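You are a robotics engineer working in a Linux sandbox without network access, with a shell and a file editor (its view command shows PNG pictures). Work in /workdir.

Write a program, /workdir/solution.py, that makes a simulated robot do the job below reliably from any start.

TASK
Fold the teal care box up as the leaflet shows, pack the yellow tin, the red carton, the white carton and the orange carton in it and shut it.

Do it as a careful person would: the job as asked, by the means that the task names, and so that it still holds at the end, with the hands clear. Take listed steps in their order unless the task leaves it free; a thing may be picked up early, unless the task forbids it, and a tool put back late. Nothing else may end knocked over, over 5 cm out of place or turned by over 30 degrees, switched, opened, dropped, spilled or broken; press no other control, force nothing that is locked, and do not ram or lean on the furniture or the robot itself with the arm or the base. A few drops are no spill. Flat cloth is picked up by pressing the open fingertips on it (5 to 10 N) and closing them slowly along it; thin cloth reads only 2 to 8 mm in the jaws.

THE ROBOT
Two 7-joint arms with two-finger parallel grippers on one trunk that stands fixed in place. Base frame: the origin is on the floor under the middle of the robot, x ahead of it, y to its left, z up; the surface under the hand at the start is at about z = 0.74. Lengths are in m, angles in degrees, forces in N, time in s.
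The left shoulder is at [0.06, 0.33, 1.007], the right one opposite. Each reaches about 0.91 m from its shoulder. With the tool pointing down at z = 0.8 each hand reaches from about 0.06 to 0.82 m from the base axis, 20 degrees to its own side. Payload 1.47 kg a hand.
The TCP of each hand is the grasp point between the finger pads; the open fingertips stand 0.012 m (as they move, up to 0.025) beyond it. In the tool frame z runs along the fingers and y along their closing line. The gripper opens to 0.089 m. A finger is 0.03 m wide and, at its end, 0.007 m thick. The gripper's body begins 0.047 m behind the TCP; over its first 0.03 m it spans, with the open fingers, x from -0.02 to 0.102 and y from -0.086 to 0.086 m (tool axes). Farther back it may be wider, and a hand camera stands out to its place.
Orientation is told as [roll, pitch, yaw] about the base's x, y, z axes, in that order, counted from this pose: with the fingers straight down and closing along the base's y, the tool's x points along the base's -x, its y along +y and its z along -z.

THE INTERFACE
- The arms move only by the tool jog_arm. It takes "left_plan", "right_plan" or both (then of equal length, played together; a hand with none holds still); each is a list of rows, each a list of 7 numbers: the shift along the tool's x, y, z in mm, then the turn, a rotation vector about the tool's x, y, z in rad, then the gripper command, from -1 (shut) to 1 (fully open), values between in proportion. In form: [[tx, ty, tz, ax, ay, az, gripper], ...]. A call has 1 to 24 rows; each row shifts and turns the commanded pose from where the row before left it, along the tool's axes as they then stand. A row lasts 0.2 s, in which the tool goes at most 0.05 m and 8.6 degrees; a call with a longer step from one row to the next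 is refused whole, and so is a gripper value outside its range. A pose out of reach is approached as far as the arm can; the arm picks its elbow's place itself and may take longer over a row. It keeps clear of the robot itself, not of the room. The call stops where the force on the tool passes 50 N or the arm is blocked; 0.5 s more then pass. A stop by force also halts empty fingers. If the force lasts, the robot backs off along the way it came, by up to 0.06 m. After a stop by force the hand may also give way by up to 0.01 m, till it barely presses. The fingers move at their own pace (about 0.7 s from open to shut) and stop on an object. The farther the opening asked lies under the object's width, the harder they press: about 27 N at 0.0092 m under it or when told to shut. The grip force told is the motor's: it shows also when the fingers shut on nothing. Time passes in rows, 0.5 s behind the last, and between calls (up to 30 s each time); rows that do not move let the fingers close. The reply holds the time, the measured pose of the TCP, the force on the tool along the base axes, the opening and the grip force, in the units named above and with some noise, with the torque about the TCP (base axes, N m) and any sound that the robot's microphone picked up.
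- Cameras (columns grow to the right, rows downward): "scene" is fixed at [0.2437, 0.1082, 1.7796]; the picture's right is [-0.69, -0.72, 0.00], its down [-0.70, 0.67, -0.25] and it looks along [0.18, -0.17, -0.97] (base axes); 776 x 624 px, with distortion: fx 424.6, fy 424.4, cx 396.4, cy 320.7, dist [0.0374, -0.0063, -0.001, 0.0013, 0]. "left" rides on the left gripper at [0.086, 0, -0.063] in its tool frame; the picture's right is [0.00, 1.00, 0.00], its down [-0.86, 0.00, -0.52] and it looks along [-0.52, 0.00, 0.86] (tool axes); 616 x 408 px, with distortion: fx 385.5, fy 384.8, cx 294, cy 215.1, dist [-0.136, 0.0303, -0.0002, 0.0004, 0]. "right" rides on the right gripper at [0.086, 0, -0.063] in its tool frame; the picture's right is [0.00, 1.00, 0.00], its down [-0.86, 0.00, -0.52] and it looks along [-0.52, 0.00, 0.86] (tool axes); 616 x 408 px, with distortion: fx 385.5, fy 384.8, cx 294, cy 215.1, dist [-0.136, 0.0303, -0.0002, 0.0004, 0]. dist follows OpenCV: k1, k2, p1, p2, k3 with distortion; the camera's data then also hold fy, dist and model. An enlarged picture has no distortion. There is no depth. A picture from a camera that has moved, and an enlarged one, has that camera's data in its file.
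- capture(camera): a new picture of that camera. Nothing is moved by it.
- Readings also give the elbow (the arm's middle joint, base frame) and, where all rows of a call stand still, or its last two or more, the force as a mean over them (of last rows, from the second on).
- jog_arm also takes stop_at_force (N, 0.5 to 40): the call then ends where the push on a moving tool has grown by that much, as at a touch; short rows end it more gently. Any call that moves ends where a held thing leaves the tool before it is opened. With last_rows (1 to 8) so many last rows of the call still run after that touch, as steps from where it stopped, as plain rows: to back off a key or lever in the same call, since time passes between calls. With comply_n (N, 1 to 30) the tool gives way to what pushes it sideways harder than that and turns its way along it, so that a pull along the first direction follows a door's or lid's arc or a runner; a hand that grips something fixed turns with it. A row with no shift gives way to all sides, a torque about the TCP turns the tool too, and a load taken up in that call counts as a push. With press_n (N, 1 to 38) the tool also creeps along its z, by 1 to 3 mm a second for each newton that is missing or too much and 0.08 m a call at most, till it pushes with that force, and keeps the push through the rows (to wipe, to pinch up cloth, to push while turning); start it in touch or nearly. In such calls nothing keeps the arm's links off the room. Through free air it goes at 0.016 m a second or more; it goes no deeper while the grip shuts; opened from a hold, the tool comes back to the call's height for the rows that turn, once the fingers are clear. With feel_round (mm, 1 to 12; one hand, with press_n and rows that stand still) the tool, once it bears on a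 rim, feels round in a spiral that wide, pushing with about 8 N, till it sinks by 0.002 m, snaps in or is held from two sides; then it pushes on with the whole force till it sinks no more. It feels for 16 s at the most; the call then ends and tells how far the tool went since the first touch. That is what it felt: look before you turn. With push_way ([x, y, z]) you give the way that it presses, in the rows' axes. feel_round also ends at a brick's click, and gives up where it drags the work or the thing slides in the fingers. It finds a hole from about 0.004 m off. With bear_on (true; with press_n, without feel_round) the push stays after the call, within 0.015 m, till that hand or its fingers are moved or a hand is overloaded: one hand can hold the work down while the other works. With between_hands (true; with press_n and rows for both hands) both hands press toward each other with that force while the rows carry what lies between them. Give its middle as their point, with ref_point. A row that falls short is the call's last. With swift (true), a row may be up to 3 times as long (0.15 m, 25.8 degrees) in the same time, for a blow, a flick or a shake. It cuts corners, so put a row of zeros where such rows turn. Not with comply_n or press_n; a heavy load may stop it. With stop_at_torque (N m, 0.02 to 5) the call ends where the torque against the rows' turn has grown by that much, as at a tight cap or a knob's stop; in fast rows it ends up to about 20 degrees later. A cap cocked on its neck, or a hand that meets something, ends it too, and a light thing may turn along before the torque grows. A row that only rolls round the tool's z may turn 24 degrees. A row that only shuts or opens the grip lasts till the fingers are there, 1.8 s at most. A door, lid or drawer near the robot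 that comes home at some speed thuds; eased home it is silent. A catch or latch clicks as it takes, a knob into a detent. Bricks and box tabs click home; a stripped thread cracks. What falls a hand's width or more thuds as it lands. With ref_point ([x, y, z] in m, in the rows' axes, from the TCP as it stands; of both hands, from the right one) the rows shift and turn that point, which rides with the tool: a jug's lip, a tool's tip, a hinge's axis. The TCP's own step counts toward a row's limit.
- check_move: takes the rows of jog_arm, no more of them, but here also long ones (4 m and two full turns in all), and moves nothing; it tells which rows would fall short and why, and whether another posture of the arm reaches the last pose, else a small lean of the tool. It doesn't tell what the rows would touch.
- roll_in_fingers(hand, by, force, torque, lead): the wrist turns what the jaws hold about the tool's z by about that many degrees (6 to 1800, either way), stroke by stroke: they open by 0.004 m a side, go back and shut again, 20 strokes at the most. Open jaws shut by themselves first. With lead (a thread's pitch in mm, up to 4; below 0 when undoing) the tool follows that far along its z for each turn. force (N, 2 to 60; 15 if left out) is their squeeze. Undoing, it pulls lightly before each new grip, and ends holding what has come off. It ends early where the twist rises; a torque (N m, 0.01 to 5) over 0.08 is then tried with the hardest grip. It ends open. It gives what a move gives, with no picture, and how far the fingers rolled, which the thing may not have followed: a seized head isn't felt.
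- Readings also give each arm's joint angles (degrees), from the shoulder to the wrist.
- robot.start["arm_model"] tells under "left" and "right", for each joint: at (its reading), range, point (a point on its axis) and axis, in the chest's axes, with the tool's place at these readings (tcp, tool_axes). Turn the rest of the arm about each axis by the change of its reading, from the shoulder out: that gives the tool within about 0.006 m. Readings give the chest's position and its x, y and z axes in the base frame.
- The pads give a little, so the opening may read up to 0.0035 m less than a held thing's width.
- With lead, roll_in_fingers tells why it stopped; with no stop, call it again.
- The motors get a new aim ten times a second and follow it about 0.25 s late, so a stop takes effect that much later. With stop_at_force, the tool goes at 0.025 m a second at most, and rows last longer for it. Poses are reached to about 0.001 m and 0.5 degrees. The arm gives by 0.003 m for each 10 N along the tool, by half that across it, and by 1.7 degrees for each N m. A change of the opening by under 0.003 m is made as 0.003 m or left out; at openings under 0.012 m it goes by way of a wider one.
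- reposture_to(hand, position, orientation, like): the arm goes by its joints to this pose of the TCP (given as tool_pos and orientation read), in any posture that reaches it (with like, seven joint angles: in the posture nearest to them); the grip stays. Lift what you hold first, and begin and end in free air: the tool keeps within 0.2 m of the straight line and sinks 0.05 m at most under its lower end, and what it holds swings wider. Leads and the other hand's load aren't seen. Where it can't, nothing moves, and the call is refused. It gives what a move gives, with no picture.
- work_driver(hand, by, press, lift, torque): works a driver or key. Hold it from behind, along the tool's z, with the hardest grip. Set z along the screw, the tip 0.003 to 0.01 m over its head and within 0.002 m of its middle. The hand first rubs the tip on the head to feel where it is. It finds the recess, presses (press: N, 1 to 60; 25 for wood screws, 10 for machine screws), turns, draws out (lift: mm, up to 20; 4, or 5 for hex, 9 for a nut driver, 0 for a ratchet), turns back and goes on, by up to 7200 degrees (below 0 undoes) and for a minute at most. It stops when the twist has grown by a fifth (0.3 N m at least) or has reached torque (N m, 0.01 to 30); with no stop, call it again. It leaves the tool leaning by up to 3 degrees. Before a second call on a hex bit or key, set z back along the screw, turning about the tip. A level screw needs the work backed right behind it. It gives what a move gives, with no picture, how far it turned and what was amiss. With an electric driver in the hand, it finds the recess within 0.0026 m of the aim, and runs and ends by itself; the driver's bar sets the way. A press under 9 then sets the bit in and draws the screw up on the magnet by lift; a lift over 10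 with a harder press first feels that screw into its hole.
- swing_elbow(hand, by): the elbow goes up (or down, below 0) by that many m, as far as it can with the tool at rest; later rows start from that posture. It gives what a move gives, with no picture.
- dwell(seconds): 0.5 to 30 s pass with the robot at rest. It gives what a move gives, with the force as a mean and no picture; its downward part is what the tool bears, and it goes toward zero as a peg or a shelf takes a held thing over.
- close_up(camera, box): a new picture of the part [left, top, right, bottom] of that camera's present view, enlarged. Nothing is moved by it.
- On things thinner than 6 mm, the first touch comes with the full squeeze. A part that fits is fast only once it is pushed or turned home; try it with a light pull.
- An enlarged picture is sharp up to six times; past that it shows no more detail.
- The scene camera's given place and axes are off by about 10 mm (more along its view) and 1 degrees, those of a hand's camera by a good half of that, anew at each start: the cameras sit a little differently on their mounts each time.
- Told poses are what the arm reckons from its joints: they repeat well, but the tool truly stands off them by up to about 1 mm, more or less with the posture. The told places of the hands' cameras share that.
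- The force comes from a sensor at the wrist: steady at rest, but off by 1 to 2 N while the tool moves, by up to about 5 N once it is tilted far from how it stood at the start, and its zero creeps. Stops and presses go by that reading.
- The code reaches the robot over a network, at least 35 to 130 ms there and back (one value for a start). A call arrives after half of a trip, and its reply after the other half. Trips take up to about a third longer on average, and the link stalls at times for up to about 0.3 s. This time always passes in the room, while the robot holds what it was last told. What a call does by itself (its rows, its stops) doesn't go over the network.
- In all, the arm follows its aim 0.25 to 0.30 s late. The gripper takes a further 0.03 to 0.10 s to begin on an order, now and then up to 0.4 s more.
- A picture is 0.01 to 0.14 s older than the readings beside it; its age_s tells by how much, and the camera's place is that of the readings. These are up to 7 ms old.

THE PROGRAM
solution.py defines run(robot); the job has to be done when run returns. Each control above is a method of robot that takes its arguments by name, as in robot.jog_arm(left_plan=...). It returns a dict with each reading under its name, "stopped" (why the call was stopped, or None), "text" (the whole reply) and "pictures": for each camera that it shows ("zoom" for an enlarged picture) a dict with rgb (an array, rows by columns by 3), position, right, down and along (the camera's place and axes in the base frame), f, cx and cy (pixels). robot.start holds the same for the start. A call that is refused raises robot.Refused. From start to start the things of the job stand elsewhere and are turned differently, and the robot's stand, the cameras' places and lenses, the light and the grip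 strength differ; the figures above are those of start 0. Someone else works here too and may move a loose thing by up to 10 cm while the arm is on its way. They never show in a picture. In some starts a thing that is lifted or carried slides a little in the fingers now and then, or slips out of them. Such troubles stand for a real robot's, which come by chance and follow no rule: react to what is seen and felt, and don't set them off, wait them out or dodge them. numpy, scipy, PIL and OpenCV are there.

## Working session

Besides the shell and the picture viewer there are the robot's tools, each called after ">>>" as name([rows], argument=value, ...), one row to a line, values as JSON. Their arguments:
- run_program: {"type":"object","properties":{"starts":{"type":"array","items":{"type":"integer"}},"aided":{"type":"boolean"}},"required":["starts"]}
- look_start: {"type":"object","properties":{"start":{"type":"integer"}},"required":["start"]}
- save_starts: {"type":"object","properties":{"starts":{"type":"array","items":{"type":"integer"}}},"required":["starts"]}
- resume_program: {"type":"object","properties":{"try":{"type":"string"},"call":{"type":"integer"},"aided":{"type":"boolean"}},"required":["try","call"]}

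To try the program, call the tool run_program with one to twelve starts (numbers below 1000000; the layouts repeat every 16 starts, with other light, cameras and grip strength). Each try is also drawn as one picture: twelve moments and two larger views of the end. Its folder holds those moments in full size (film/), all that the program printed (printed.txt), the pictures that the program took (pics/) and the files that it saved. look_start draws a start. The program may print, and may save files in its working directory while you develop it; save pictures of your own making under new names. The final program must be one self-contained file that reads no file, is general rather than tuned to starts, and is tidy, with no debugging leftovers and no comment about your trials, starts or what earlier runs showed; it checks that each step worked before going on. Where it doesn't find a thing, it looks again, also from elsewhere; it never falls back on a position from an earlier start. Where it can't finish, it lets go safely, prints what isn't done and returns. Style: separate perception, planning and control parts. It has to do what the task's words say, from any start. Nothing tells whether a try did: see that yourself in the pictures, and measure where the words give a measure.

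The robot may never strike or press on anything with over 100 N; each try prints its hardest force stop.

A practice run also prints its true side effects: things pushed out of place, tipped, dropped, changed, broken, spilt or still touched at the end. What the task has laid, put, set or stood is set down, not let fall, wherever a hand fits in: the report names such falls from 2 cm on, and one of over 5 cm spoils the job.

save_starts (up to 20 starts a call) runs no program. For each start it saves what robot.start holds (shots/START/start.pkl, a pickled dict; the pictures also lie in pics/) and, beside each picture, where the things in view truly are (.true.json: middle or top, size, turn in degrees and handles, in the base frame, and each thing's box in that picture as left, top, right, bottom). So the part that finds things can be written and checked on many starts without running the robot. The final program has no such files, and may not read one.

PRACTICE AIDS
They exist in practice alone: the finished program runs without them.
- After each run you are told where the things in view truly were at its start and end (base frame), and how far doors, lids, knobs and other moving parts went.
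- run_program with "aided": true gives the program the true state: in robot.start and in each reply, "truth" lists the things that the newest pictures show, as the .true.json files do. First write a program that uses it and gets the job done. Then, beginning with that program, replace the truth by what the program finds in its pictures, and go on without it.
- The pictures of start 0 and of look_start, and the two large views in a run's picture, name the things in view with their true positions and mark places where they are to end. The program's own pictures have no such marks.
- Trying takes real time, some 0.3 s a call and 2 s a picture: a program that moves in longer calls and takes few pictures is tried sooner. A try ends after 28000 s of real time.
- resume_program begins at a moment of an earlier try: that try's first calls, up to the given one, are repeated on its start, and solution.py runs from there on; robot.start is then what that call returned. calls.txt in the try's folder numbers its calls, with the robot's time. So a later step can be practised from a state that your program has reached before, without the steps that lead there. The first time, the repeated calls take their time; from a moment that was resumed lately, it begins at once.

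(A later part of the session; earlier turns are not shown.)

```bash
cd /workdir; cat src/c_control.py; cat src/d_plan.py
```

```text
# ---------------------------------------------------------------------------------------------------------------
# Control
# ---------------------------------------------------------------------------------------------------------------

class Kinematics:
    """One arm's chain: places of its joints, inverse kinematics and how it gives under load."""

    JOINT_STIFFNESS = vec(1000, 1050, 850, 850, 800, 650, 650)   # N m / rad
    TOOL_GIVE = vec(0.15, 0.15, 0.3) / 1000   # m / N
    TOOL_TWIST = np.radians(1.7)   # rad / (N m)

    def __init__(self, start, hand):
        model = start["arm_model"][hand]
        chest, axes = np.array(start["chest position"]), np.array(start["chest axes"]).T
        self.zero = np.radians(model["at"])
        self.limits = np.radians(model["range"])
        self.points = np.array(model["point"]) @ axes.T + chest
        self.axes = np.array([unit(axes @ a) for a in model["axis"]])
        self.tcp = axes @ np.array(model["tcp"]) + chest
        self.tool = Rotation.from_matrix(axes @ np.array(model["tool_axes"]).T).as_matrix()
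        self.skew = [np.cross(np.eye(3), a) for a in self.axes]

    def forward(self, joints):
        """TCP, tool axes, a point on each joint's axis and the Jacobian."""
        rot, shift, points, axes = np.eye(3), np.zeros(3), [], []
        for angle, point, axis, skew in zip(joints - self.zero, self.points, self.axes, self.skew):
            step = np.eye(3) + np.sin(angle) * skew + (1 - np.cos(angle)) * skew @ skew
            points.append(rot @ point + shift)
            axes.append(rot @ axis)
            shift = shift + rot @ (point - step @ point)
            rot = rot @ step
        tcp, points, axes = rot @ self.tcp + shift, np.array(points), np.array(axes)
        return tcp, rot @ self.tool, points, np.vstack([np.cross(axes, tcp - points).T, axes.T])

    def inverse(self, pose, seed, steps=40):
        """The joint angles for a pose, near the seed, and the distance that is left."""
        joints, weights = np.array(seed, float), vec(1, 1, 1, 0.3, 0.3, 0.3)
        for _ in range(steps):
            tcp, axes, _, jacobian = self.forward(joints)
            error = np.r_[pose.position - tcp, rotvec(pose.axes @ axes.T)] * weights
            miss = np.linalg.norm(error)
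            if miss < 5e-4:
                break
            jacobian = jacobian * weights[:, None]
            joints += jacobian.T @ np.linalg.solve(jacobian @ jacobian.T + 3e-4 * np.eye(6), error * min(1, 0.1 / miss))
            joints = np.clip(joints, *self.limits.T)
        return joints, miss

    def aim(self, pose, joints):
        """What to ask of the springy arm so that it stands in the pose while exerting the pose's force."""
        if pose.force is None:
            return pose
        jacobian = self.forward(self.inverse(pose, joints, 6)[0])[3]
        wrench = np.r_[pose.force, np.cross(pose.point - pose.position, pose.force)]
        give = jacobian @ (jacobian.T @ wrench / self.JOINT_STIFFNESS)
        give += np.r_[pose.axes @ (pose.force @ pose.axes * self.TOOL_GIVE), wrench[3:] * self.TOOL_TWIST]
        return Pose(pose.position + give[:3], Rotation.from_rotvec(give[3:]).as_matrix() @ pose.axes, pose.opening)


class Arms:
    """Moves both hands through poses in the base frame and keeps the newest readings."""

    ROWS_PER_CALL = 24
    HOME_JOINTS = vec(20, 10, 0, 95, 0, 70, 0)

    def __init__(self, robot):
        self.robot = robot
        self.state = dict(robot.start)
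        self.chain = {hand: Kinematics(robot.start, hand) for hand in HANDS}
        self.aims = {hand: self.pose(hand) for hand in HANDS}
        self.loads = {}
        self.clicks = 0

    def call(self, name, **arguments):
        reply = getattr(self.robot, name)(**arguments)
        self.state.update(reply)
        self.clicks += str(reply.get("heard", "")).count("click")
        return reply

    def pose(self, hand):
        axes = Rotation.from_euler("xyz", self.state[hand + "_orientation"], degrees=True).as_matrix() @ TOOL_DOWN
        return Pose(np.array(self.state[hand + "_tool_pos"]), axes, self.opening(hand))

    def opening(self, hand):
        return float(np.clip(self.state[hand + "_gripper_width"] * 1000, 0, FULL_OPEN))

    def force(self, hand):
        """The force on the tool."""
        return np.array(self.state[hand + "_ft_force"])

    def joints(self, hand):
        return np.radians(self.state[hand + "_joint angles"])

    def reposture(self, hand, pose):
        """Goes to a pose in free air, into the elbow-up posture that leaves the wrist most room to turn."""
        chain = self.chain[hand]
        found = [chain.inverse(pose, np.radians(self.HOME_JOINTS + vec(0, 0, 0, 0, 0, 0, roll)))
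                 for roll in (-110, 0, 110)]
        like = min(found, key=lambda f: 1000 * f[1] + np.abs(f[0][[2, 4, 6]]).sum())[0]
        angles = Rotation.from_matrix(pose.axes @ TOOL_DOWN).as_euler("xyz", degrees=True)
        self.call("reposture_to", hand=hand, position=pose.position.tolist(), orientation=angles.tolist(),
                  like=np.degrees(like).tolist())
        self.aims[hand] = pose._replace(opening=self.aims[hand].opening, force=None)

    def follow(self, paths, step=45.0, rest=0, carrying=False, **options):
        """Plays lists of poses, one list for each hand named, at most `step` mm a row.

        Tells if it ended early, by a touch that was asked for or because the thing carried left the fingers.
        Card that springs out from between the fingers stops a call too; then the path is taken up again.
        """
        plans, stops = self._rows(paths, step / 1000, rest), 0
        self.loads.update(dict.fromkeys(paths))
        while any(plans.values()):
            part = {hand + "_plan": self._relative(hand, plan[:self.ROWS_PER_CALL]) for hand, plan in plans.items()}
            reply = self.call("jog_arm", **part, **options)
            why = reply["stopped"] or ""
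            if any("out of reach" in key for key in reply):
                self._settle(paths)
                raise Trouble("a pose was out of the arm's reach")
            if not why:
                plans = {hand: plan[self.ROWS_PER_CALL:] for hand, plan in plans.items()}
                continue
            self._settle(HANDS)
            lost, stops = "left the tool" in why, stops + 1
            if stops > 8 or not lost and "stop_at_force" not in options:
                raise Trouble("the arm met something: " + why)
            for hand, load in list(self.loads.items()):
                if load:
                    self.move(hand, load, step=8)
            if carrying or not lost:
                return True
            row = int(re.search(r"row (\d+)", why).group(1))
            plans = {hand: plan[min(row, len(plan) - 1):] for hand, plan in plans.items()}
            lead = self._rows({hand: plan[:1] for hand, plan in plans.items()}, min(step, 12) / 1000, 0)
            plans = {hand: lead[hand] + plan[1:] for hand, plan in plans.items()}
        self.loads.update({hand: path[-1] for hand, path in paths.items() if path[-1].force is not None})
        return False

    def _settle(self, hands):
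        """After a stop the robot takes the measured pose for the commanded one."""
        for hand in hands:
            self.aims[hand] = self.pose(hand)._replace(opening=self.aims[hand].opening)

    def move(self, hand, *poses, **options):
        return self.follow({hand: poses}, **options)

    def steer(self, hand, poses, most=0.01):
        """Goes through poses one by one, each time making up for what the arm gave under its load at the last."""
        for pose in poses:
            give = self.aims[hand].position - self.pose(hand).position
            give *= min(1.0, most / max(np.linalg.norm(give), 1e-9))
            self.move(hand, Pose(pose.position + give, pose.axes, pose.opening), step=10)

    def feel(self, hand, pose, force=3.0, step=4.0):
        """Goes slowly towards a pose and tells if the hand touched something on the way."""
        return self.move(hand, pose, step=step, stop_at_force=force)

    def _rows(self, paths, step, rest):
        count = max(len(path) for path in paths.values())
        last = {hand: self.aims[hand] for hand in paths}
        plans = {hand: [] for hand in paths}
        for index in range(count):
            goals = {hand: self.chain[hand].aim(path[min(index, len(path) - 1)], self.joints(hand))
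                     for hand, path in paths.items()}
            turns = {hand: rotvec(last[hand].axes.T @ goals[hand].axes) for hand in paths}
            rows = int(np.ceil(max(1e-3, *(np.linalg.norm(goals[h].position - last[h].position) / step for h in paths),
                                   *(np.linalg.norm(t) / np.radians(8.4) for t in turns.values()))))
            for hand, goal in goals.items():
                begin = last[hand]
                plans[hand] += [Pose(begin.position + (goal.position - begin.position) * part,
                                     begin.axes @ Rotation.from_rotvec(turns[hand] * part).as_matrix(), goal.opening)
                                for part in np.arange(1, rows + 1) / rows]
            last = goals
        return {hand: plan + plan[-1:] * rest for hand, plan in plans.items()}

    def _relative(self, hand, poses):
        rows = []
        for pose in poses:
            last = self.aims[hand]
            rows.append([*(last.axes.T @ (pose.position - last.position) * 1000).tolist(),
                         *rotvec(last.axes.T @ pose.axes).tolist(),
                         float(np.clip(2 * pose.opening / FULL_OPEN - 1, -1, 1))])
            self.aims[hand] = pose
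        return rows


# ---------------------------------------------------------------------------------------------------------------
# Planning: paths of the fingers in the box's frame
# ---------------------------------------------------------------------------------------------------------------

class Fingers:
    """One way of holding the hand, and the fingertip that does the work.

    With `finger` (the side that it is on) the working point is the lower edge of that finger's pad; without, it is
    the middle between the tips.
    """

    HALF_WIDTH = 15.0
    PROFILE = [(0.0, 0.0), (4.0, 0.0), (7.0, 3.0), (13.0, 10.0)]   # (behind the pad, above the tip)

    def __init__(self, along, camera_side, opening=0.0, finger=None):
        self.along, self.camera_side, self.opening, self.finger = along, camera_side, opening, finger
        wide, across, _ = tool_axes(along, camera_side).T
        backs = [across, -across] if finger is None else [across * np.sign(across @ finger)]
        self.offset = along * fingertip_reach(opening) + np.mean(backs, axis=0) * opening / 2
        self.corners = np.array([wide * w + back * b - along * h for w in (-self.HALF_WIDTH, self.HALF_WIDTH)
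                                 for back in backs for b, h in self.PROFILE])

    def opened(self, opening):
        return Fingers(self.along, self.camera_side, opening, self.finger)

    def extent(self, way):
        """How far the fingertip stands out from its working point in a direction."""
        return (self.corners @ way).max()

    def at(self, box, point, force=None):
        return Pose(box.world(point - self.offset), tool_axes(box.axes @ self.along, box.axes @ self.camera_side),
                    self.opening, None if force is None else box.axes @ force, box.world(point))

    def point(self, box, pose):
        return box.local(pose.position) + self.offset


class Fold:
    """A panel on its crease: `out` is the way that it lies unfolded, `up` the way that it stands at 90 degrees."""

    def __init__(self, crease, out, up, width, moment):
        self.crease, self.out, self.up, self.width = crease, out, up, width
        self.moment = moment   # N mm: what the crease resists with

    def radial(self, angle):
        return self.out * cosd(angle) + self.up * sind(angle)

    def onwards(self, angle):
        return self.radial(angle + 90)

    def outside(self, gap, height):
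        """A point beyond the free edge of the panel as it lies flat, at a height over the table."""
        return self.crease + self.out * (self.width + gap) + UP * (height - HALF_CARD)

    def contact(self, fingers, angle, overlap):
        """Where the fingertip is when it reaches that far past the free edge and just touches the panel."""
        onwards = self.onwards(angle)
        if fingers.along @ onwards < 0 and fingers.along @ self.out < 0 and angle < 90:
            side = unit(self.onwards(0) - fingers.along * (fingers.along @ self.onwards(0)))
            edge = self.crease + self.radial(angle) * self.width - onwards * HALF_CARD
            return edge + fingers.along * overlap - side * fingers.extent(side)
        return self.face(fingers, angle, self.width - overlap)

    def face(self, fingers, angle, radius):
        """Where the fingertip is when it touches the panel's outer face."""
        onwards = self.onwards(angle)
        return self.crease + self.radial(angle) * radius - onwards * (HALF_CARD + fingers.extent(onwards))

    def push(self, angle, radius):
        return self.onwards(angle) * self.moment / radius

    def prising(self, box, fingers, contact, angle, grip):
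        """From a touch on the flat panel's edge: press on that edge, and take it up along its arc by friction."""
        hinge = contact - self.out * self.width
        path = [fingers.at(box, contact, -self.out * grip)]
        for a in np.linspace(0, angle, 9)[1:]:
            bent = min(1.0, a / 20)
            path.append(fingers.at(box, hinge + self.radial(a) * self.width,
                                   -self.radial(a) * grip + self.push(a, self.width) * bent))
        return path

    def folding(self, box, fingers, first, last, overlap, grip=0.0):
        """Takes the panel along its arc, the fingertip first under its edge and then on its outer face."""
        return [fingers.at(box, self.contact(fingers, a, overlap),
                           self.push(a, self.width - overlap) * min(1.0, (a - first) / 25)
                           - self.radial(a) * grip * max(0.0, 1 - a / 60))
                for a in arc(first, last)]

    def angle_at(self, fingers, point):
        """The panel's angle when its outer face lies against the fingertip."""
        arms = point + fingers.corners - self.crease
        reach, height = arms @ self.out, arms @ self.up
        return (np.degrees(np.arctan2(height, reach) + np.arcsin(HALF_CARD / np.hypot(reach, height)))).max()


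def arc(first, last, step=9.0):
    return np.linspace(first, last, int(np.ceil(abs(last - first) / step)) + 1)


def flat_fold(x, y, out, width, moment=190.0):
    return Fold(vec(x, y, HALF_CARD), out, UP, width, moment)


def outer_pad(fold, camera_side, lean=3.5):
    """The open gripper with its outer finger's pad towards a panel's edge; the lean keeps the other finger clear."""
    return Fingers(leaning(fold.out, lean), camera_side, FULL_OPEN, fold.out)
```

```bash
cd /workdir; cat src/e_job.py; cat dev/x11.py
```

```text
# ---------------------------------------------------------------------------------------------------------------
# The job
# ---------------------------------------------------------------------------------------------------------------

class Job:
    def __init__(self, robot):
        self.arms = Arms(robot)
        self.box = None

    @property
    def lid_hand(self):
        return "left" if self.box.side > 0 else "right"

    @property
    def front_hand(self):
        return "right" if self.box.side > 0 else "left"

    def own_side(self, hand):
        return Y if hand == self.lid_hand else -Y

    def tip_height(self, pose):
        """The height (mm) of the lower fingertip over the table."""
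        return (self.box.local(pose.position)[2] + pose.axes[2, 2] * fingertip_reach(pose.opening)
                - abs(pose.axes[2, 1]) * pose.opening / 2)

    def raised(self, pose, height):
        """The pose, unloaded, with the fingertips at least at that height."""
        rise = max(0.0, height - self.tip_height(pose))
        return Pose(pose.position + UP * rise / 1000, pose.axes, pose.opening)

    def route(self, hand, pose, height=75.0):
        """Up, across and down to a pose."""
        return self.leaving(hand, height) + [self.raised(pose, height)] * int(self.tip_height(pose) < height - 5) + [pose]

    def leaving(self, hand, height):
        """Takes the load off the hand, and only then lifts it."""
        here, path = self.arms.aims[hand], []
        if self.arms.loads.get(hand):
            here = self.arms.pose(hand)._replace(opening=here.opening)
            path = [here, here, self.raised(here, self.tip_height(here) + 4)]
        return path + [self.raised(here, height)] * 2 * int(self.tip_height(here) < height - 5)

    def travel(self, hand, pose, height=75.0):
        return self.arms.move(hand, *self.route(hand, pose, height))

    def tip(self, hand, fingers):
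        return fingers.point(self.box, self.arms.pose(hand))

    def resistance(self, hand, way):
        """How hard the hand pushes in a direction of the box's frame."""
        return -self.arms.force(hand) @ self.box.axes @ way

    def holder(self, hand, lean=22.0, camera_side=X):
        return Fingers(leaning(self.own_side(hand), lean), camera_side)

    def hold(self, hand, x, y, press, lean=22.0, camera_side=X, height=75.0):
        """Holds the card down on the table, leaning to the hand's own side to leave room for the other."""
        fingers = self.holder(hand, lean, camera_side)
        spot = vec(x, y, 2 * HALF_CARD + fingers.extent(-UP) - 0.6)
        self.travel(hand, fingers.at(self.box, spot + UP * 4), height)
        self.arms.move(hand, fingers.at(self.box, spot), fingers.at(self.box, spot, -UP * press), step=6)
        if self.resistance(hand, -UP) < press / 2:
            raise Trouble("found nothing to hold down")
        self.anchor = hand, self.arms.pose(hand).position

    def track(self):
        """The hand that holds the card goes along where the card slides, and so tells how far that was."""
        hand, before = self.anchor
        self.anchor = hand, self.arms.pose(hand).position
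        self.box = BoxFrame(self.box.origin + 1.25 * (self.anchor[1] - before), self.box.yaw, self.box.origin[2])

    def let_go(self, hand, height=75.0):
        self.arms.move(hand, *self.leaving(hand, height) or [self.arms.aims[hand]])

    def meet_edge(self, hand, fold, fingers, grip):
        """Slides the fingertip over the table up to a flat panel's edge and presses on it. Tells where that is."""
        box, arms = self.box, self.arms
        self.travel(hand, fingers.at(box, fold.outside(6, 4)))
        arms.move(hand, fingers.at(box, fold.outside(6, -0.5), -UP * 3), step=6)
        height = self.tip(hand, fingers)[2]
        for gap in (0, -3, -6):
            arms.move(hand, fingers.at(box, fold.outside(gap, height), -UP * 2 - fold.out * grip), step=5)
            if self.resistance(hand, -fold.out) > grip / 2:
                return self.tip(hand, fingers)
        raise Trouble("did not meet the panel's edge")

    def prise(self, hand, fold, fingers, angle, grip):
        """Lifts a panel that lies flat on the table far enough for it to keep a bend. Tells if the edge stayed on."""
        contact = self.meet_edge(hand, fold, fingers, grip)
        self.arms.move(hand, *fold.prising(self.box, fingers, contact, angle, grip))
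        return self.resistance(hand, -fold.radial(angle - 20)) > 3.0

    def stand_up(self, hand, fold, camera_side, overhangs=False):
        """Takes a flat panel a little past upright with the outer finger's pad."""
        box, arms = self.box, self.arms
        pad = outer_pad(fold, camera_side)
        if overhangs:
            scoop = outer_pad(fold, camera_side, 12)
            self.travel(hand, scoop.at(box, fold.outside(8, -8)))
            path = fold.folding(box, scoop, 0, 99, 12, 6)
        else:
            if not self.prise(hand, fold, pad, 45, 14):
                raise Trouble("the edge slipped off the finger")
            path = [pad.at(box, fold.outside(6, 36)), pad.at(box, fold.outside(6, 4)), *fold.folding(box, pad, 18, 99, 11, 6)]
        arms.move(hand, *path)
        clear = fold.crease + fold.out * fold.width * 0.9 + UP * (fold.width + 8)
        arms.move(hand, pad.at(box, clear - UP * 14), pad.at(box, clear))
        self.track()

    def press_over(self, hand, fold, camera_side, press):
        """Presses a half-raised panel right over with shut fingers, so that it springs back to upright."""
        box, arms = self.box, self.arms
        fingers, radius = Fingers(-UP, camera_side), fold.width - 10
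        clear = fold.crease + fold.out * (fold.width * 0.9 + 4) + UP * (fold.width + 8)
        arms.move(hand, *[fingers.at(box, clear)] * 3, fingers.at(box, clear - UP * 36),
                  *[fingers.at(box, fold.face(fingers, angle, radius),
                               fold.onwards(angle) * np.interp(angle, [130, 152], [fold.moment / radius, press * 0.7]))
                    for angle in arc(90, 164, 12)])
        arms.move(hand, fingers.at(box, fold.face(fingers, 173, radius), fold.onwards(168) * press), step=4)
        self.angle = fold.angle_at(fingers, self.tip(hand, fingers))
        arms.move(hand, *[fingers.at(box, fold.face(fingers, angle, radius + more))
                          for angle, more in ((165, 0), (150, 0), (130, 2), (110, 4), (90, 7), (75, 24))])
        self.track()

    def fold_ear(self, hand, x, y):
        """Sweeps an ear round with the inner finger and pinches it flat against the side."""
        box, arms = self.box, self.arms
        fold = Fold(vec(x * SIDE_CREASE, y * EAR_CREASE, 20), y * Y, -x * X, 59, 60)
        along = leaning(y * Y, 28 if x > 0 < y else 12)

        def sweeping(angle, radius, outside):
            fingers = Fingers(turn(Y, x * np.interp(angle, [45, 135], [3, 0])) @ along, y * Y, 0.0, -x * X)
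            point = fold.face(fingers, angle, radius) + UP * np.interp(angle, [30, 90], [-7, 0])
            return fingers.opened(max(0.0, outside - x * point[0])).at(box, point)

        path = [sweeping(angle, np.interp(angle, [30, 90, 160], [54, 44, 33]), np.interp(angle, [130, 160], [120, 108]))
                for angle in arc(-62, 160 if y > 0 else 152, 15)]
        arms.move(hand, *self.route(hand, path[0], 80), *path[1:])
        self.pinch = None
        if y < 0:
            return arms.move(hand, *[sweeping(angle, 36, 120) for angle in (135, 115, 95, 75, 60)])
        fingers, middle = Fingers(along, y * Y), vec(x * 100, y * 46, 22)
        arms.move(hand, fingers.at(box, middle), rest=2)
        self.pinch = arms.opening(hand)
        arms.move(hand, *[fingers.opened(34).at(box, middle)] * 3, *[sweeping(angle, 30, 120) for angle in (135, 115, 95, 70)])

    def crease_roll(self):
        """Bends the inner wall over while the front wall still lies on the table, which softens its creases."""
        box, arms, hand = self.box, self.arms, self.front_hand
        inner = flat_fold(0, -136, -Y, 52.7, 220)
        pad = outer_pad(inner, X)
        if not self.prise(hand, inner, pad, 58, 11):
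            raise Trouble("the edge slipped off the finger")
        arms.move(hand, pad.at(box, self.tip(hand, pad) - Y * 35), pad.at(box, inner.outside(8, 10)))
        path = []
        for angle in arc(20, 132):
            fingers = Fingers(leaning(-Y, np.interp(angle, [60, 140], [3.5, -10])), X,
                              np.interp(angle, [60, 120], [FULL_OPEN, 50]), -Y)
            point = inner.contact(fingers, angle, np.interp(angle, [50, 90], [7, 13]))
            path.append(fingers.at(box, point, inner.push(angle, 45) * min(1.0, (angle - 20) / 25)
                                   - inner.radial(angle) * np.interp(angle, [20, 60, 90], [7, 4, 0])))
        arms.move(hand, *path)
        arms.move(hand, fingers.at(box, vec(0, -125, 45)), fingers.at(box, vec(0, -150, 55)), pad.at(box, vec(0, -185, 55)))
        self.track()

    def raise_front(self):
        box, arms, hand = self.box, self.arms, self.front_hand
        wall = flat_fold(0, -END_CREASE, -Y, 57, 220)
        fingers = Fingers(leaning(-Y, 30), X, FULL_OPEN, -Y)
        arms.move(hand, fingers.at(box, vec(0, -185, 30)), fingers.at(box, vec(0, -160, 3)))
        arms.move(hand, fingers.at(box, vec(0, -149, 0.5)), fingers.at(box, vec(0, -137, 0.5), Y * 5), step=6)
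        path = [fingers.at(box, wall.contact(fingers, angle, np.interp(angle, [5, 60], [5, 15])),
                           wall.push(angle, 50) * min(1.0, angle / 25) - wall.radial(angle) * np.interp(angle, [5, 50], [5, 0]))
                for angle in arc(10, 78)]
        arms.move(hand, *path)
        self.track()

    def roll_inner(self):
        box, arms, hand = self.box, self.arms, self.front_hand

        def astride(lean, opening, y, z):
            return Fingers(leaning(-Y, lean), X, opening, -Y).at(box, vec(0, y, z))

        arms.steer(hand, [astride(*place) for place in (
            (57, 85, -86, 42), (57, 48, -86, 41), (45, 50, -86.5, 38), (36, 51, -87, 35), (29, 51, -87, 31),
            (22, 50, -86.5, 26), (14, 46, -85.5, 19), (5, 40, -85, 12), (-4, 33, -83, 9))], 0.005)
        self.track()
        box = self.box
        for _ in range(5):
            width = arms.opening(hand)
            arms.move(hand, astride(-6, width + 3, -82, 9), rest=1)
            arms.move(hand, astride(-6, max(10, width - 7), -79.5, 9)._replace(opening=0.0), rest=1)
            for lean in (-2, 2, 6):
                arms.move(hand, astride(lean, arms.opening(hand), -83.2 + min(0, lean) * -0.6, 9)._replace(opening=0.0), rest=1)
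                if arms.opening(hand) < 12:
                    break
            if arms.opening(hand) < 12:
                break
        self.pinch = arms.opening(hand)
        if self.pinch > 13:
            raise Trouble("the inner wall stuck")
        fingers = Fingers(-UP, X)
        arms.move(hand, fingers.at(box, vec(0, -78.2, 6), -UP * 12), step=4, rest=1)
        here = self.tip(hand, fingers)
        arms.move(hand, fingers.at(box, here), fingers.opened(36).at(box, here), rest=2)
        arms.move(hand, fingers.opened(36).at(box, vec(0, -78.2, 68)), fingers.at(box, vec(0, -77, 68)), rest=2)
        arms.move(hand, fingers.at(box, vec(0, -77, 54.5)), fingers.at(box, vec(0, -77, 54.2), -UP * 20), step=4, rest=1)
        arms.move(hand, fingers.at(box, vec(0, -77, 75)))

    def raise_back(self):
        """Folds the back wall up by tipping the tray against it while the lid is held flat."""
        box, arms, hand = self.box, self.arms, self.front_hand
        self.hold(self.lid_hand, 0, 215, 28, 22, Y)
        tray, fingers = flat_fold(0, END_CREASE, -Y, 2 * END_CREASE + HALF_CARD), Fingers(leaning(-Y, 45), X)

        def pushing(angle, gap, force=0.0):
            way = tray.radial(angle)
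            point = tray.crease + way * (tray.width + gap + fingers.extent(-way)) + tray.onwards(angle) * 36
            return fingers.at(box, point, -way * force if force else None)

        self.travel(hand, pushing(0, 10))
        arms.move(hand, pushing(0, 0), pushing(0, 0, 8), step=6)
        arms.move(hand, *[pushing(angle, 0, 8) for angle in arc(0, 88, 6)])
        arms.move(hand, *[pushing(angle, 0, 4) for angle in arc(82, 45, 8)], pushing(35, 2), pushing(35, 20),
                  fingers.at(box, vec(0, -70, 190)), self.holder(hand, 28).at(box, vec(0, 70, 180)),
                  self.holder(hand, 28).at(box, vec(0, 145, 60)))
        self.hold(hand, 0, 158, 30, 28, X, 0)

    def lower_tray(self):
        """Tips the tray back onto the table, one hand on its floor and the other letting the lid rise."""
        box, arms = self.box, self.arms
        self.hold(self.lid_hand, 0, 220, 8, 12, X)
        tray, lid = flat_fold(0, END_CREASE, -Y, 2 * END_CREASE), flat_fold(0, END_CREASE, Y, 204)
        pusher = self.holder(self.front_hand, 12)
        lowering = [pusher.at(box, tray.crease + tray.radial(angle) * 100 + tray.onwards(angle) * 5)
                    for angle in arc(48, 0, 6)]
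        arms.move(self.front_hand, *self.leaving(self.front_hand, 100), lowering[0])
        rising = [Fingers(leaning(Y, 12 - angle), X).at(box, lid.crease + lid.radial(angle) * 138 + lid.onwards(angle) * 4)
                  for angle in np.maximum(0, arc(-6, 42, 6))]
        arms.follow({self.front_hand: lowering, self.lid_hand: rising})
        arms.follow({self.front_hand: [self.raised(lowering[-1], 80)],
                     self.lid_hand: [Fingers(-UP, X).at(box, vec(0, 180, 175))]})

    def drag(self, target):
        box, arms = self.box, self.arms
        spots = {self.front_hand: vec(-30, -30, 3.4), self.lid_hand: vec(-30, 200, 3.4)}
        fingers = {hand: self.holder(hand, 15) for hand in HANDS}
        arms.follow({hand: [fingers[hand].at(box, spots[hand] + UP * up) for up in (80, 4)] for hand in HANDS})
        arms.follow({hand: [fingers[hand].at(box, spots[hand], -UP * press) for press in (0, 12)] for hand in HANDS}, step=6)
        path = {}
        for hand in HANDS:
            way = unit(box.local(target.world(spots[hand])) - spots[hand])
            path[hand] = [fingers[hand].at(target, spots[hand] + way * 3, -UP * 12 + way * 5)]
        arms.follow(path, step=8)
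        arms.follow({hand: [fingers[hand].at(target, spots[hand] + UP * up) for up in (2, 80)] for hand in HANDS})
ITEMS={'yellow tin':(52,52,20),'red carton':(70,42,20),'white carton':(80,36,18),'orange carton':(60,34,20)}
def pack(job,T):
    a=job.arms; B=job.box
    for name,x,off in(('red carton',-45,-31),('yellow tin',-46,36),('white carton',42,-33),('orange carton',48,33)):
        t=T[name]; hand='left' if t['centre'][1]>0 else 'right'; l,w,h=ITEMS[name]
        own=job.own_side(hand)
        yaw=wrap(t['yaw'],180); cam=B.axes.T@turn(UP,yaw)@X if name!='yellow tin' else own
        p=B.local(t['centre']); p[2]=4
        g=Fingers(-UP,cam,w)
        job.travel(hand,g.at(B,p)._replace(opening=w+26),150 if hand==job.lid_hand else 75)
        a.move(hand,g.at(B,p)._replace(opening=w-9),rest=1)
        d=Fingers(-UP,X if name!='yellow tin' else own,w); q=vec(x,1.65+off,7)
        via=[d.at(B,vec(x,190,150))] if hand==job.lid_hand else []
        a.move(hand,*[u._replace(opening=w-9) for u in [g.at(B,p+UP*(150 if via else 70))]+via+[d.at(B,q+UP*68),d.at(B,q+UP*6)]],carrying=True)
        a.move(hand,d.at(B,q)._replace(opening=w-9),step=4)
        a.move(hand,d.at(B,q)._replace(opening=w+7),rest=1)
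        a.move(hand,*[u._replace(opening=w+7) for u in [d.at(B,q+UP*68)]+via])
        if x==48: a.move(hand,Fingers(-UP,X).at(B,vec(0,0,175)+own*190))
        say(name,B.local(truth(job)[name]['centre']) if name in truth(job) else None)
def shut(job):
    a=job.arms; F,L=job.front_hand,job.lid_hand; B=job.box
    fg=Fingers(leaning(-Y,50),X)
    spot=vec(0,-70,54.3+fg.extent(-UP)-.6)
    job.travel(F,fg.at(B,spot+UP*5)); a.move(F,fg.at(B,spot),fg.at(B,spot,-UP*15),step=6)
    lf=Fingers(leaning(Y,45),X)
    both=flat_fold(0,END_CREASE,Y,204)
    a.move(L,Fingers(leaning(Y,20),X).at(B,vec(0,345,170)),lf.at(B,vec(0,345,50)),lf.at(B,both.contact(lf,10,15)))
    lid=Fold(vec(0,END_CREASE,52.5),Y,UP,153,170)
    a.move(L,*[lf.at(B,both.contact(lf,t,18)) for t in arc(12,90,8)],*[lf.at(B,lid.face(lf,t,np.interp(t,[95,130],[130,90]))) for t in arc(95,143,8)])
    checkpoint(job,'near')
    tf=Fingers(leaning(-Y,52),X)
    a.move(F,*job.leaving(F,62),tf.at(B,vec(0,-125,66)),tf.at(B,vec(0,-125,105)))
    def pose_l(t,s=90): return lf.at(B,lid.face(lf,t,s),lid.push(t,s))
    def pose_f(t,phi,r,push=0):
        flap=Fold(lid.crease+lid.radial(t)*153,lid.radial(t),lid.onwards(t),43.5,200)
        return tf.at(B,flap.face(tf,phi,r),flap.onwards(phi)*push)
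    a.move(L,*[pose_l(t) for t in arc(146,154,4)])
    checkpoint(job,'ready')
    R=30
    a.move(F,pose_f(150,35,R))
    a.move(F,pose_f(154,45,R),pose_f(157,57,R,1),step=5)
    def hook(lean,z,gap=0,force=None): return Fingers(leaning(Y,lean),X,70,Y).at(B,vec(0,83.1+gap,z),force)
    a.move(L,lf.at(B,lid.face(lf,150,90)),lf.at(B,vec(0,45,115)),*[hook(32,85,10)]*2,hook(32,46,10))
    a.move(L,hook(32,46),step=5)
    checkpoint(job,'backed')
    for rng in((62,80),(85,100)):
        a.follow({F:[pose_f(157,p,R,max(0,p-50)/10) for p in arc(*rng,6)],L:[hook(32,46,0,-Y*max(0,p-50)/10) for p in arc(*rng,6)]},step=8)
    a.follow({F:[pose_f(t,100,R,5) for t in (160,163,166)],L:[hook(l,z,0,-Y*5) for l,z in((29,44),(26,42),(23,39))]},step=5)
    checkpoint(job,'tucked')
    here=job.tip(F,tf)
    a.follow({F:[tf.at(B,here+vec(0,-6,0))],L:[hook(21,36,0,-Y*2)]},step=3)
    a.follow({F:[tf.at(B,here+vec(0,-16,0))],L:[hook(20,34,0)]},step=3)
    a.move(L,hook(18,31,0),step=3)
    pf=Fingers(leaning(-Y,35),X)
    a.move(F,tf.at(B,vec(0,-90,85)),pf.at(B,vec(0,-62,80)))
    a.move(F,pf.at(B,vec(0,-62,57)),pf.at(B,vec(0,-62,55),-UP*10),step=6)
    checkpoint(job,'pressed')
    a.move(L,hook(18,36,6),hook(18,120,30))
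    for z in (58,62,120): a.move(F,pf.at(B,vec(0,-62,z)),step=12)
    a.call('dwell',seconds=20)
    snap(job,(0,0,50),.15); rep(job,'end')
def experiment(job):
    shut(job)
```

```bash
cd /workdir; cat dev/harness.py dev/build.py dev/x15.py dev/ortho.py dev/outline.py dev/mont.py dev/reach.py dev/l; ls runs | tail -12; ls runs/059_start16 runs/059_start16/pics
```

```text
# ======== dev harness ========
import pickle as _pk, base64 as _b64, traceback as _tb
np.set_printoptions(precision=1,suppress=True,linewidth=160)
import sys as _sys
_LOG=open('log.txt','w')
def say(*a): print(*a,file=_LOG,flush=True)
class _Spy:
    def __init__(s,robot,n): s.r=robot; s.start=robot.start; s.Refused=robot.Refused; s.n=n; s.log=[]; s.job=None; s.truth=robot.start.get('truth')
    def __getattr__(s,name):
        f=getattr(s.r,name)
        def g(**k):
            r=f(**k); s.n+=name!='check_move'
            if 'truth' in r: s.truth=r['truth']
            extra=[l for l in r['text'].split('\n') if not l.startswith(('left_','right_','chest','time','left joints','right joints')) and 'times; it' not in l and not l.startswith(('the things','truth'))]
            extra=[l[:170] for l in extra if l.strip() and 'changed by as much' not in l and 'stops so far' not in l]
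            if s.job and 'left_tool_pos' in r and name not in('capture','close_up'):
                s.job.arms.state.update(r); fr=_sys._getframe(1); names=[]
                while fr:
                    if fr.f_code.co_name not in('call','follow','move','experiment','run','travel','<module>') and isinstance(fr.f_locals.get('self'),(Job,Arms)): names.append(fr.f_code.co_name)
                    fr=fr.f_back
                rep(s.job,'<'.join(names[:2])+('!' if r['stopped'] else ''),*[h for h in HANDS if h+'_plan' in k or k.get('hand')==h])
                s.log.append((s.n,name,dict(s.job.arms.aims),{a:b for a,b in r.items() if a not in('pictures','text')}))
            if extra and name not in('capture','close_up'): say('   !',extra)
            return r
        return g
SHORT={'left side':'ls','right side':'rs','left front ear':'lfe','right front ear':'rfe','left back ear':'lbe','right back ear':'rbe','front wall':'fw','wall top':'wt','inner wall':'iw','back wall':'bw','lid':'lid','lid flap':'flap','left lid wing':'lw','right lid wing':'rw'}
def truth(job): return {t['name'].replace('teal care box ',''):t for t in (job.arms.robot.truth or [])}
_last={}
def _f(v,n=1): return '['+' '.join(f'{x:.{n}f}' for x in v)+']'
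def rep(job,tag,*hands):
    t=truth(job); b=t.get('teal care box'); s=f"{job.arms.robot.n} {job.arms.state['time']:.0f}s {tag}"
    if job.box:
        for h in hands:
            p=job.arms.pose(h); s+=f" |{'L' if h==job.lid_hand else 'F'} {_f(job.box.local(p.position+p.axes[:,2]*fingertip_reach(p.opening)/1000))} F{_f(job.box.axes.T@job.arms.force(h))} w{job.arms.opening(h):.0f}"
    s+=' |'
    for n,v in sorted(t.items()):
        if 'now' in v and abs(v['now']-_last.get(n,0))>1.2: s+=f" {SHORT[n]}={v['now']:.0f}"; _last[n]=v['now']
    if b and job.box:
        d=f" d{_f(job.box.local(b['centre'])[:2],0)} {wrap(b['yaw']-job.box.yaw):.0f}".replace('-0','0')+(f" tilt{b['tilt']}" if b['tilt'] else '')
        if d!=_last.get('d'): s+=d; _last['d']=d
    say(s)
def true_box(job):
    t=truth(job); b=t['teal care box']; pts=[(vec(0,0),b['centre'][:2])]
    for n,p in(('lid',(0,132.6)),('back wall',(0,81.6)),('front wall',(0,-81.6)),('left side',(-101.5,0)),('right side',(101.5,0)),('lid flap',(0,285.6)),('wall top',(0,-132.6))):
        if n in t and abs(t[n]['pivot'][2]-.7415)<.0016: pts.append((vec(*p)/1000,t[n]['pivot'][:2]))
    f=lambda x: np.r_[np.concatenate([x[:2]+turn(UP,x[2])[:2,:2]@p-q for p,q in pts]),wrap(x[2]-b['yaw'])*.001]
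    x=least_squares(f,[*b['centre'][:2],b['yaw']]).x
    return BoxFrame(x[:2],x[2],0.74)
def snap(job,point=(0,0,0),half=0.2):
    c=job.scene0; d=job.box.world(point)-c['position']; z=d@c['along']; u=c['cx']+c['f']*(d@c['right'])/z; v=c['cy']+c['f']*(d@c['down'])/z; w=c['f']*half/z
    job.arms.robot.close_up(camera='scene',box=[int(max(0,u-w)),int(max(0,v-w*.8)),int(min(775,u+w)),int(min(623,v+w*.8))])
def checkpoint(job,name):
    r=job.arms.robot; job.arms.robot=None; st=job.arms.state; job.arms.state={k:v for k,v in st.items() if k not in('pictures','text')}
    try: open(f'ck_{name}.pkl','wb').write(_pk.dumps((r.n,_plain(job))))
    except Exception as e: print('ck failed',e)
    job.arms.robot=r; say(f'== ck {name} call {r.n} t {st["time"]}')
def _plain(o):
    if isinstance(o,tuple) and hasattr(o,'_fields'): return ('@nt',type(o).__name__,[_plain(x) for x in o])
    if isinstance(o,dict): return {k:_plain(v) for k,v in o.items()}
    if isinstance(o,list): return [_plain(v) for v in o]
    if type(o).__name__ in globals() and isinstance(globals()[type(o).__name__],type) and hasattr(o,'__dict__'): return ('@ob',type(o).__name__,{k:_plain(v) for k,v in o.__dict__.items() if not(k=='arms' and type(o).__name__!='Job')})
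    return o
def _live(o):
    if isinstance(o,tuple) and len(o)==3 and isinstance(o[0],str) and o[0]=='@nt': return globals()[o[1]](*[_live(x) for x in o[2]])
    if isinstance(o,tuple) and len(o)==3 and isinstance(o[0],str) and o[0]=='@ob':
        x=object.__new__(globals()[o[1]]); x.__dict__.update({k:_live(v) for k,v in o[2].items()}); return x
    if isinstance(o,dict): return {k:_live(v) for k,v in o.items()}
    if isinstance(o,list): return [_live(v) for v in o]
    return o
def run(robot):
    if CK:
        n,j=_pk.loads(_b64.b64decode(CK)); job=_live(j); spy=_Spy(robot,n); job.arms.robot=spy
        if hasattr(job,'eyes'): job.eyes.arms=job.arms
    else:
        spy=_Spy(robot,0); job=Job(spy); job.scene0={k:v for k,v in robot.start['pictures']['scene'].items() if k!='rgb'}
    spy.job=job
    try: experiment(job)
    except Exception: say(_tb.format_exc()[-700:])
    open('log.pkl','wb').write(_pk.dumps(_plain([list(x) for x in spy.log])))
#!/usr/bin/env python3
# build.py final | build.py experiment.py [run_prefix checkpoint [run_prefix2 call]]
import sys,glob,base64,pickle
s=''.join(open(f).read() for f in sorted(glob.glob('/workdir/src/*.py')))
def find(run,name): return glob.glob(f'/workdir/runs/{run}*/**/{name}',recursive=True)[0]
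if sys.argv[1]!='final':
    ck=None
    if len(sys.argv)>2:
        f=find(sys.argv[2],f'ck_{sys.argv[3]}.pkl'); n,j=pickle.load(open(f,'rb'))
        if len(sys.argv)>4:
            n=int(sys.argv[5]); e=[e for e in pickle.load(open(find(sys.argv[4],'log.pkl'),'rb')) if e[0]<=n][-1]
            arms=j[2]['arms'][2]; arms['aims']=e[2]; arms['state'].update(e[3])
        ck=base64.b64encode(pickle.dumps((n,j))).decode(); print(f,'call',n)
    s+=open('/workdir/dev/harness.py').read()+f'\nCK={ck!r}\n'+open('/workdir/dev/'+sys.argv[1]).read()
compile(s,'solution.py','exec'); open('/workdir/solution.py','w').write(s)
def view(cam,side,tilt):
    axes=tool_axes(-UP*cosd(tilt)+unit(side)*sind(tilt),unit(side))
    return Pose(cam-axes@vec(.086,0,-.063),axes,88.7)
def experiment(job):
    a=job.arms; SG={'left':1,'right':-1}
    a.follow({h:[a.pose(h)._replace(position=vec(min(.42,a.pose(h).position[0]),.3*sg,1.13))] for h,sg in SG.items()})
    for h,sg in SG.items(): a.reposture(h,view(vec(.5,.36*sg,1.22),X,31))
    def cap():
        for h in HANDS: a.robot.capture(camera=h); say(h,a.state[h+'_joint angles'])
    cap()
    a.follow({h:[view(vec(.6,.17*sg,1.13),X-Y*sg*.0,0)] for h,sg in SG.items()},rest=1); cap()
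    a.follow({h:[view(vec(.5,.28*sg,1.13),Y*sg,10)] for h,sg in SG.items()},rest=1); cap()
    a.follow({h:[view(vec(.55,.36*sg,1.15),Y*sg,31)] for h,sg in SG.items()},rest=1); cap()
import pickle,numpy as np,cv2
def proj(c,P):
    d=P-c['position'];z=d@c['along'];x=d@c['right']/z;y=d@c['down']/z
    if 'dist' in c:
        k1,k2,p1,p2,k3=c['dist'];r=x*x+y*y;f=1+k1*r+k2*r*r+k3*r**3
        x,y=x*f+2*p1*x*y+p2*(r+2*x*x),y*f+p1*(r+2*y*y)+2*p2*x*y
    return c['cx']+c['f']*x,c['cy']+c.get('fy',c['f'])*y
if __name__=='__main__':
    T=[]
    for i in range(16):
        c=pickle.load(open(f'shots/{i}/start.pkl','rb'))['pictures']['scene']
        s=0.0033;X,Y=np.meshgrid(1.15-np.arange(300)*s,0.75-np.arange(455)*s,indexing='ij')
        u,v=proj(c,np.dstack([X,Y,0*X+.74]))
        o=cv2.remap(c['rgb'],u.astype('f4'),v.astype('f4'),cv2.INTER_LINEAR)
        for x in(0.3,0.5,0.7,0.9): cv2.line(o,(0,int((1.15-x)/s)),(455,int((1.15-x)/s)),(255,255,0),1)
        cv2.line(o,(227,0),(227,300),(255,255,0),1);cv2.putText(o,str(i),(5,25),0,0.8,(255,0,0),2)
        T.append(o)
    cv2.imwrite('/tmp/a.png',np.vstack([np.hstack(T[k*4:k*4+4]) for k in range(4)])[...,::-1])
import json,numpy as np,cv2,sys
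sys.path.insert(0,'dev');from ortho import proj
P=np.load('dev/true_poses.npy')[3];c_,s_=np.cos(P[2]),np.sin(P[2])
s=0.25;X,Y=np.meshgrid(np.arange(170,-170,-s),np.arange(345,-210,-s),indexing='ij')
out=np.zeros(X.shape+(3,),'u1')
for n in('005','006'):
    c=json.load(open(f'runs/002_start3/pics/{n}_zoom.json'));c={k:np.array(v) for k,v in c.items()}
    im=cv2.imread(f'runs/002_start3/pics/{n}_zoom.png')
    u,v=proj(c,np.dstack([P[0]+(c_*X-s_*Y)/1e3,P[1]+(s_*X+c_*Y)/1e3,0*X+.743]))
    o=cv2.remap(im,u.astype('f4'),v.astype('f4'),cv2.INTER_CUBIC);m=(u>2)&(v>2)&(u<773)&(v<625);out[m]=o[m]
f=cv2.GaussianBlur(out.astype('f4'),(0,0),1.5);t=(f[...,1]-f[...,2])/(f[...,1]+f[...,2]+1);tb=(f[...,0]-f[...,2])/(f[...,0]+f[...,2]+1)
m=((t>0.17)&(tb>0.13)).astype('u1')
cs,_=cv2.findContours(m,cv2.RETR_CCOMP,cv2.CHAIN_APPROX_NONE)
for c in sorted(cs,key=cv2.contourArea)[::-1][:3]:
    a=cv2.approxPolyDP(c,3.2,True)[:,0]
    print([(round(170-p[1]*s,1),round(345-p[0]*s,1)) for p in a.tolist()])
import sys,glob,os
from PIL import Image,ImageDraw
# usage: mont.py run pattern cols width [indices]
run=sorted(glob.glob('/workdir/runs/*'),key=lambda s:int(os.path.basename(s).split('_')[0]))[int(sys.argv[1])] if sys.argv[1].startswith('-') else glob.glob('/workdir/runs/'+sys.argv[1]+'*')[0]
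f=sorted(glob.glob(run+'/'+sys.argv[2]))
cols=int(sys.argv[3]);w=int(sys.argv[4])
if len(sys.argv)>5:
    a=sys.argv[5]
    f=f[slice(*[int(x) if x else None for x in a.split(':')])] if ':' in a else [f[int(i)] for i in a.split(',')]
ims=[Image.open(x).convert('RGB') for x in f]
ims=[i.resize((w,int(i.height*w/i.width)),Image.LANCZOS) for i in ims]
h=max(i.height for i in ims);rows=(len(ims)+cols-1)//cols
W=Image.new('RGB',(w*min(cols,len(ims)),h*rows))
for k,i in enumerate(ims):
    ImageDraw.Draw(i).text((3,3),os.path.basename(f[k]),fill=(255,255,0))
    W.paste(i,((k%cols)*w,(k//cols)*h))
W.save('/tmp/a.png');print(run,len(f),W.size)
import pickle,glob,numpy as np
exec(''.join(open(f).read() for f in sorted(glob.glob('/workdir/src/*.py'))))
np.set_printoptions(precision=3,suppress=True,linewidth=150)
def load(s): return pickle.load(open(f'/workdir/shots/{s}/start.pkl','rb'))
def margin(k,pose):
    """how much further (m) the pose could be from the shoulder, level"""
    sh=k.points[1]; d=pose.position-sh; d[2]=0; d=unit(d); best=-1
    lo,hi=-.1,.25
    def ok(t):
        p=pose._replace(position=pose.position+d*t)
        return min(k.inverse(p,np.radians(Arms.HOME_JOINTS+vec(0,0,0,0,0,0,r)),60)[1] for r in(-110,0,110))<1e-3
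    for _ in range(7):
        m=(lo+hi)/2
        if ok(m): lo=m
        else: hi=m
    return lo
if __name__=='__main__':
    st=load(3); k=Kinematics(st,'right'); print(k.points,k.axes,np.degrees(k.limits),k.tcp,sep='\n')
    for bx,by,ly,z in((.583,-.14,12,80),(.583,-.14,12,13),(.583,-.14,22,80),(.583,-.14,22,13),(.57,-.15,22,80)):
        B=BoxFrame((bx,by),1,.74); fg=Fingers(turn(Y,3)@leaning(-Y,ly),-Y,0.,-X)
        print(bx,by,ly,z,round(margin(k,fg.at(B,vec(149,109,z))),3))
#!/bin/bash
d=$(ls -d /workdir/runs/* | tail -${2:-1} | head -1); echo $d; cat $(find $d -name log.txt) | tail -n +${1:-1}
055_start3
056_start3
057_start3
058_start3
059_start16
059_start17
059_start18
059_start19
059_start20
059_start21
059_start22
059_start23
runs/059_start16:
calls.txt
film
film.png
log.pkl
log.txt
pics
printed.txt
solution.py

runs/059_start16/pics:
000_left.json
000_left.png
000_right.json
000_right.png
000_scene.json
000_scene.png
005_left.json
005_left.png
006_right.json
006_right.png
009_left.json
009_left.png
010_right.json
010_right.png
012_left.json
012_left.png
013_right.json
013_right.png
015_left.json
015_left.png
016_right.json
016_right.png
```

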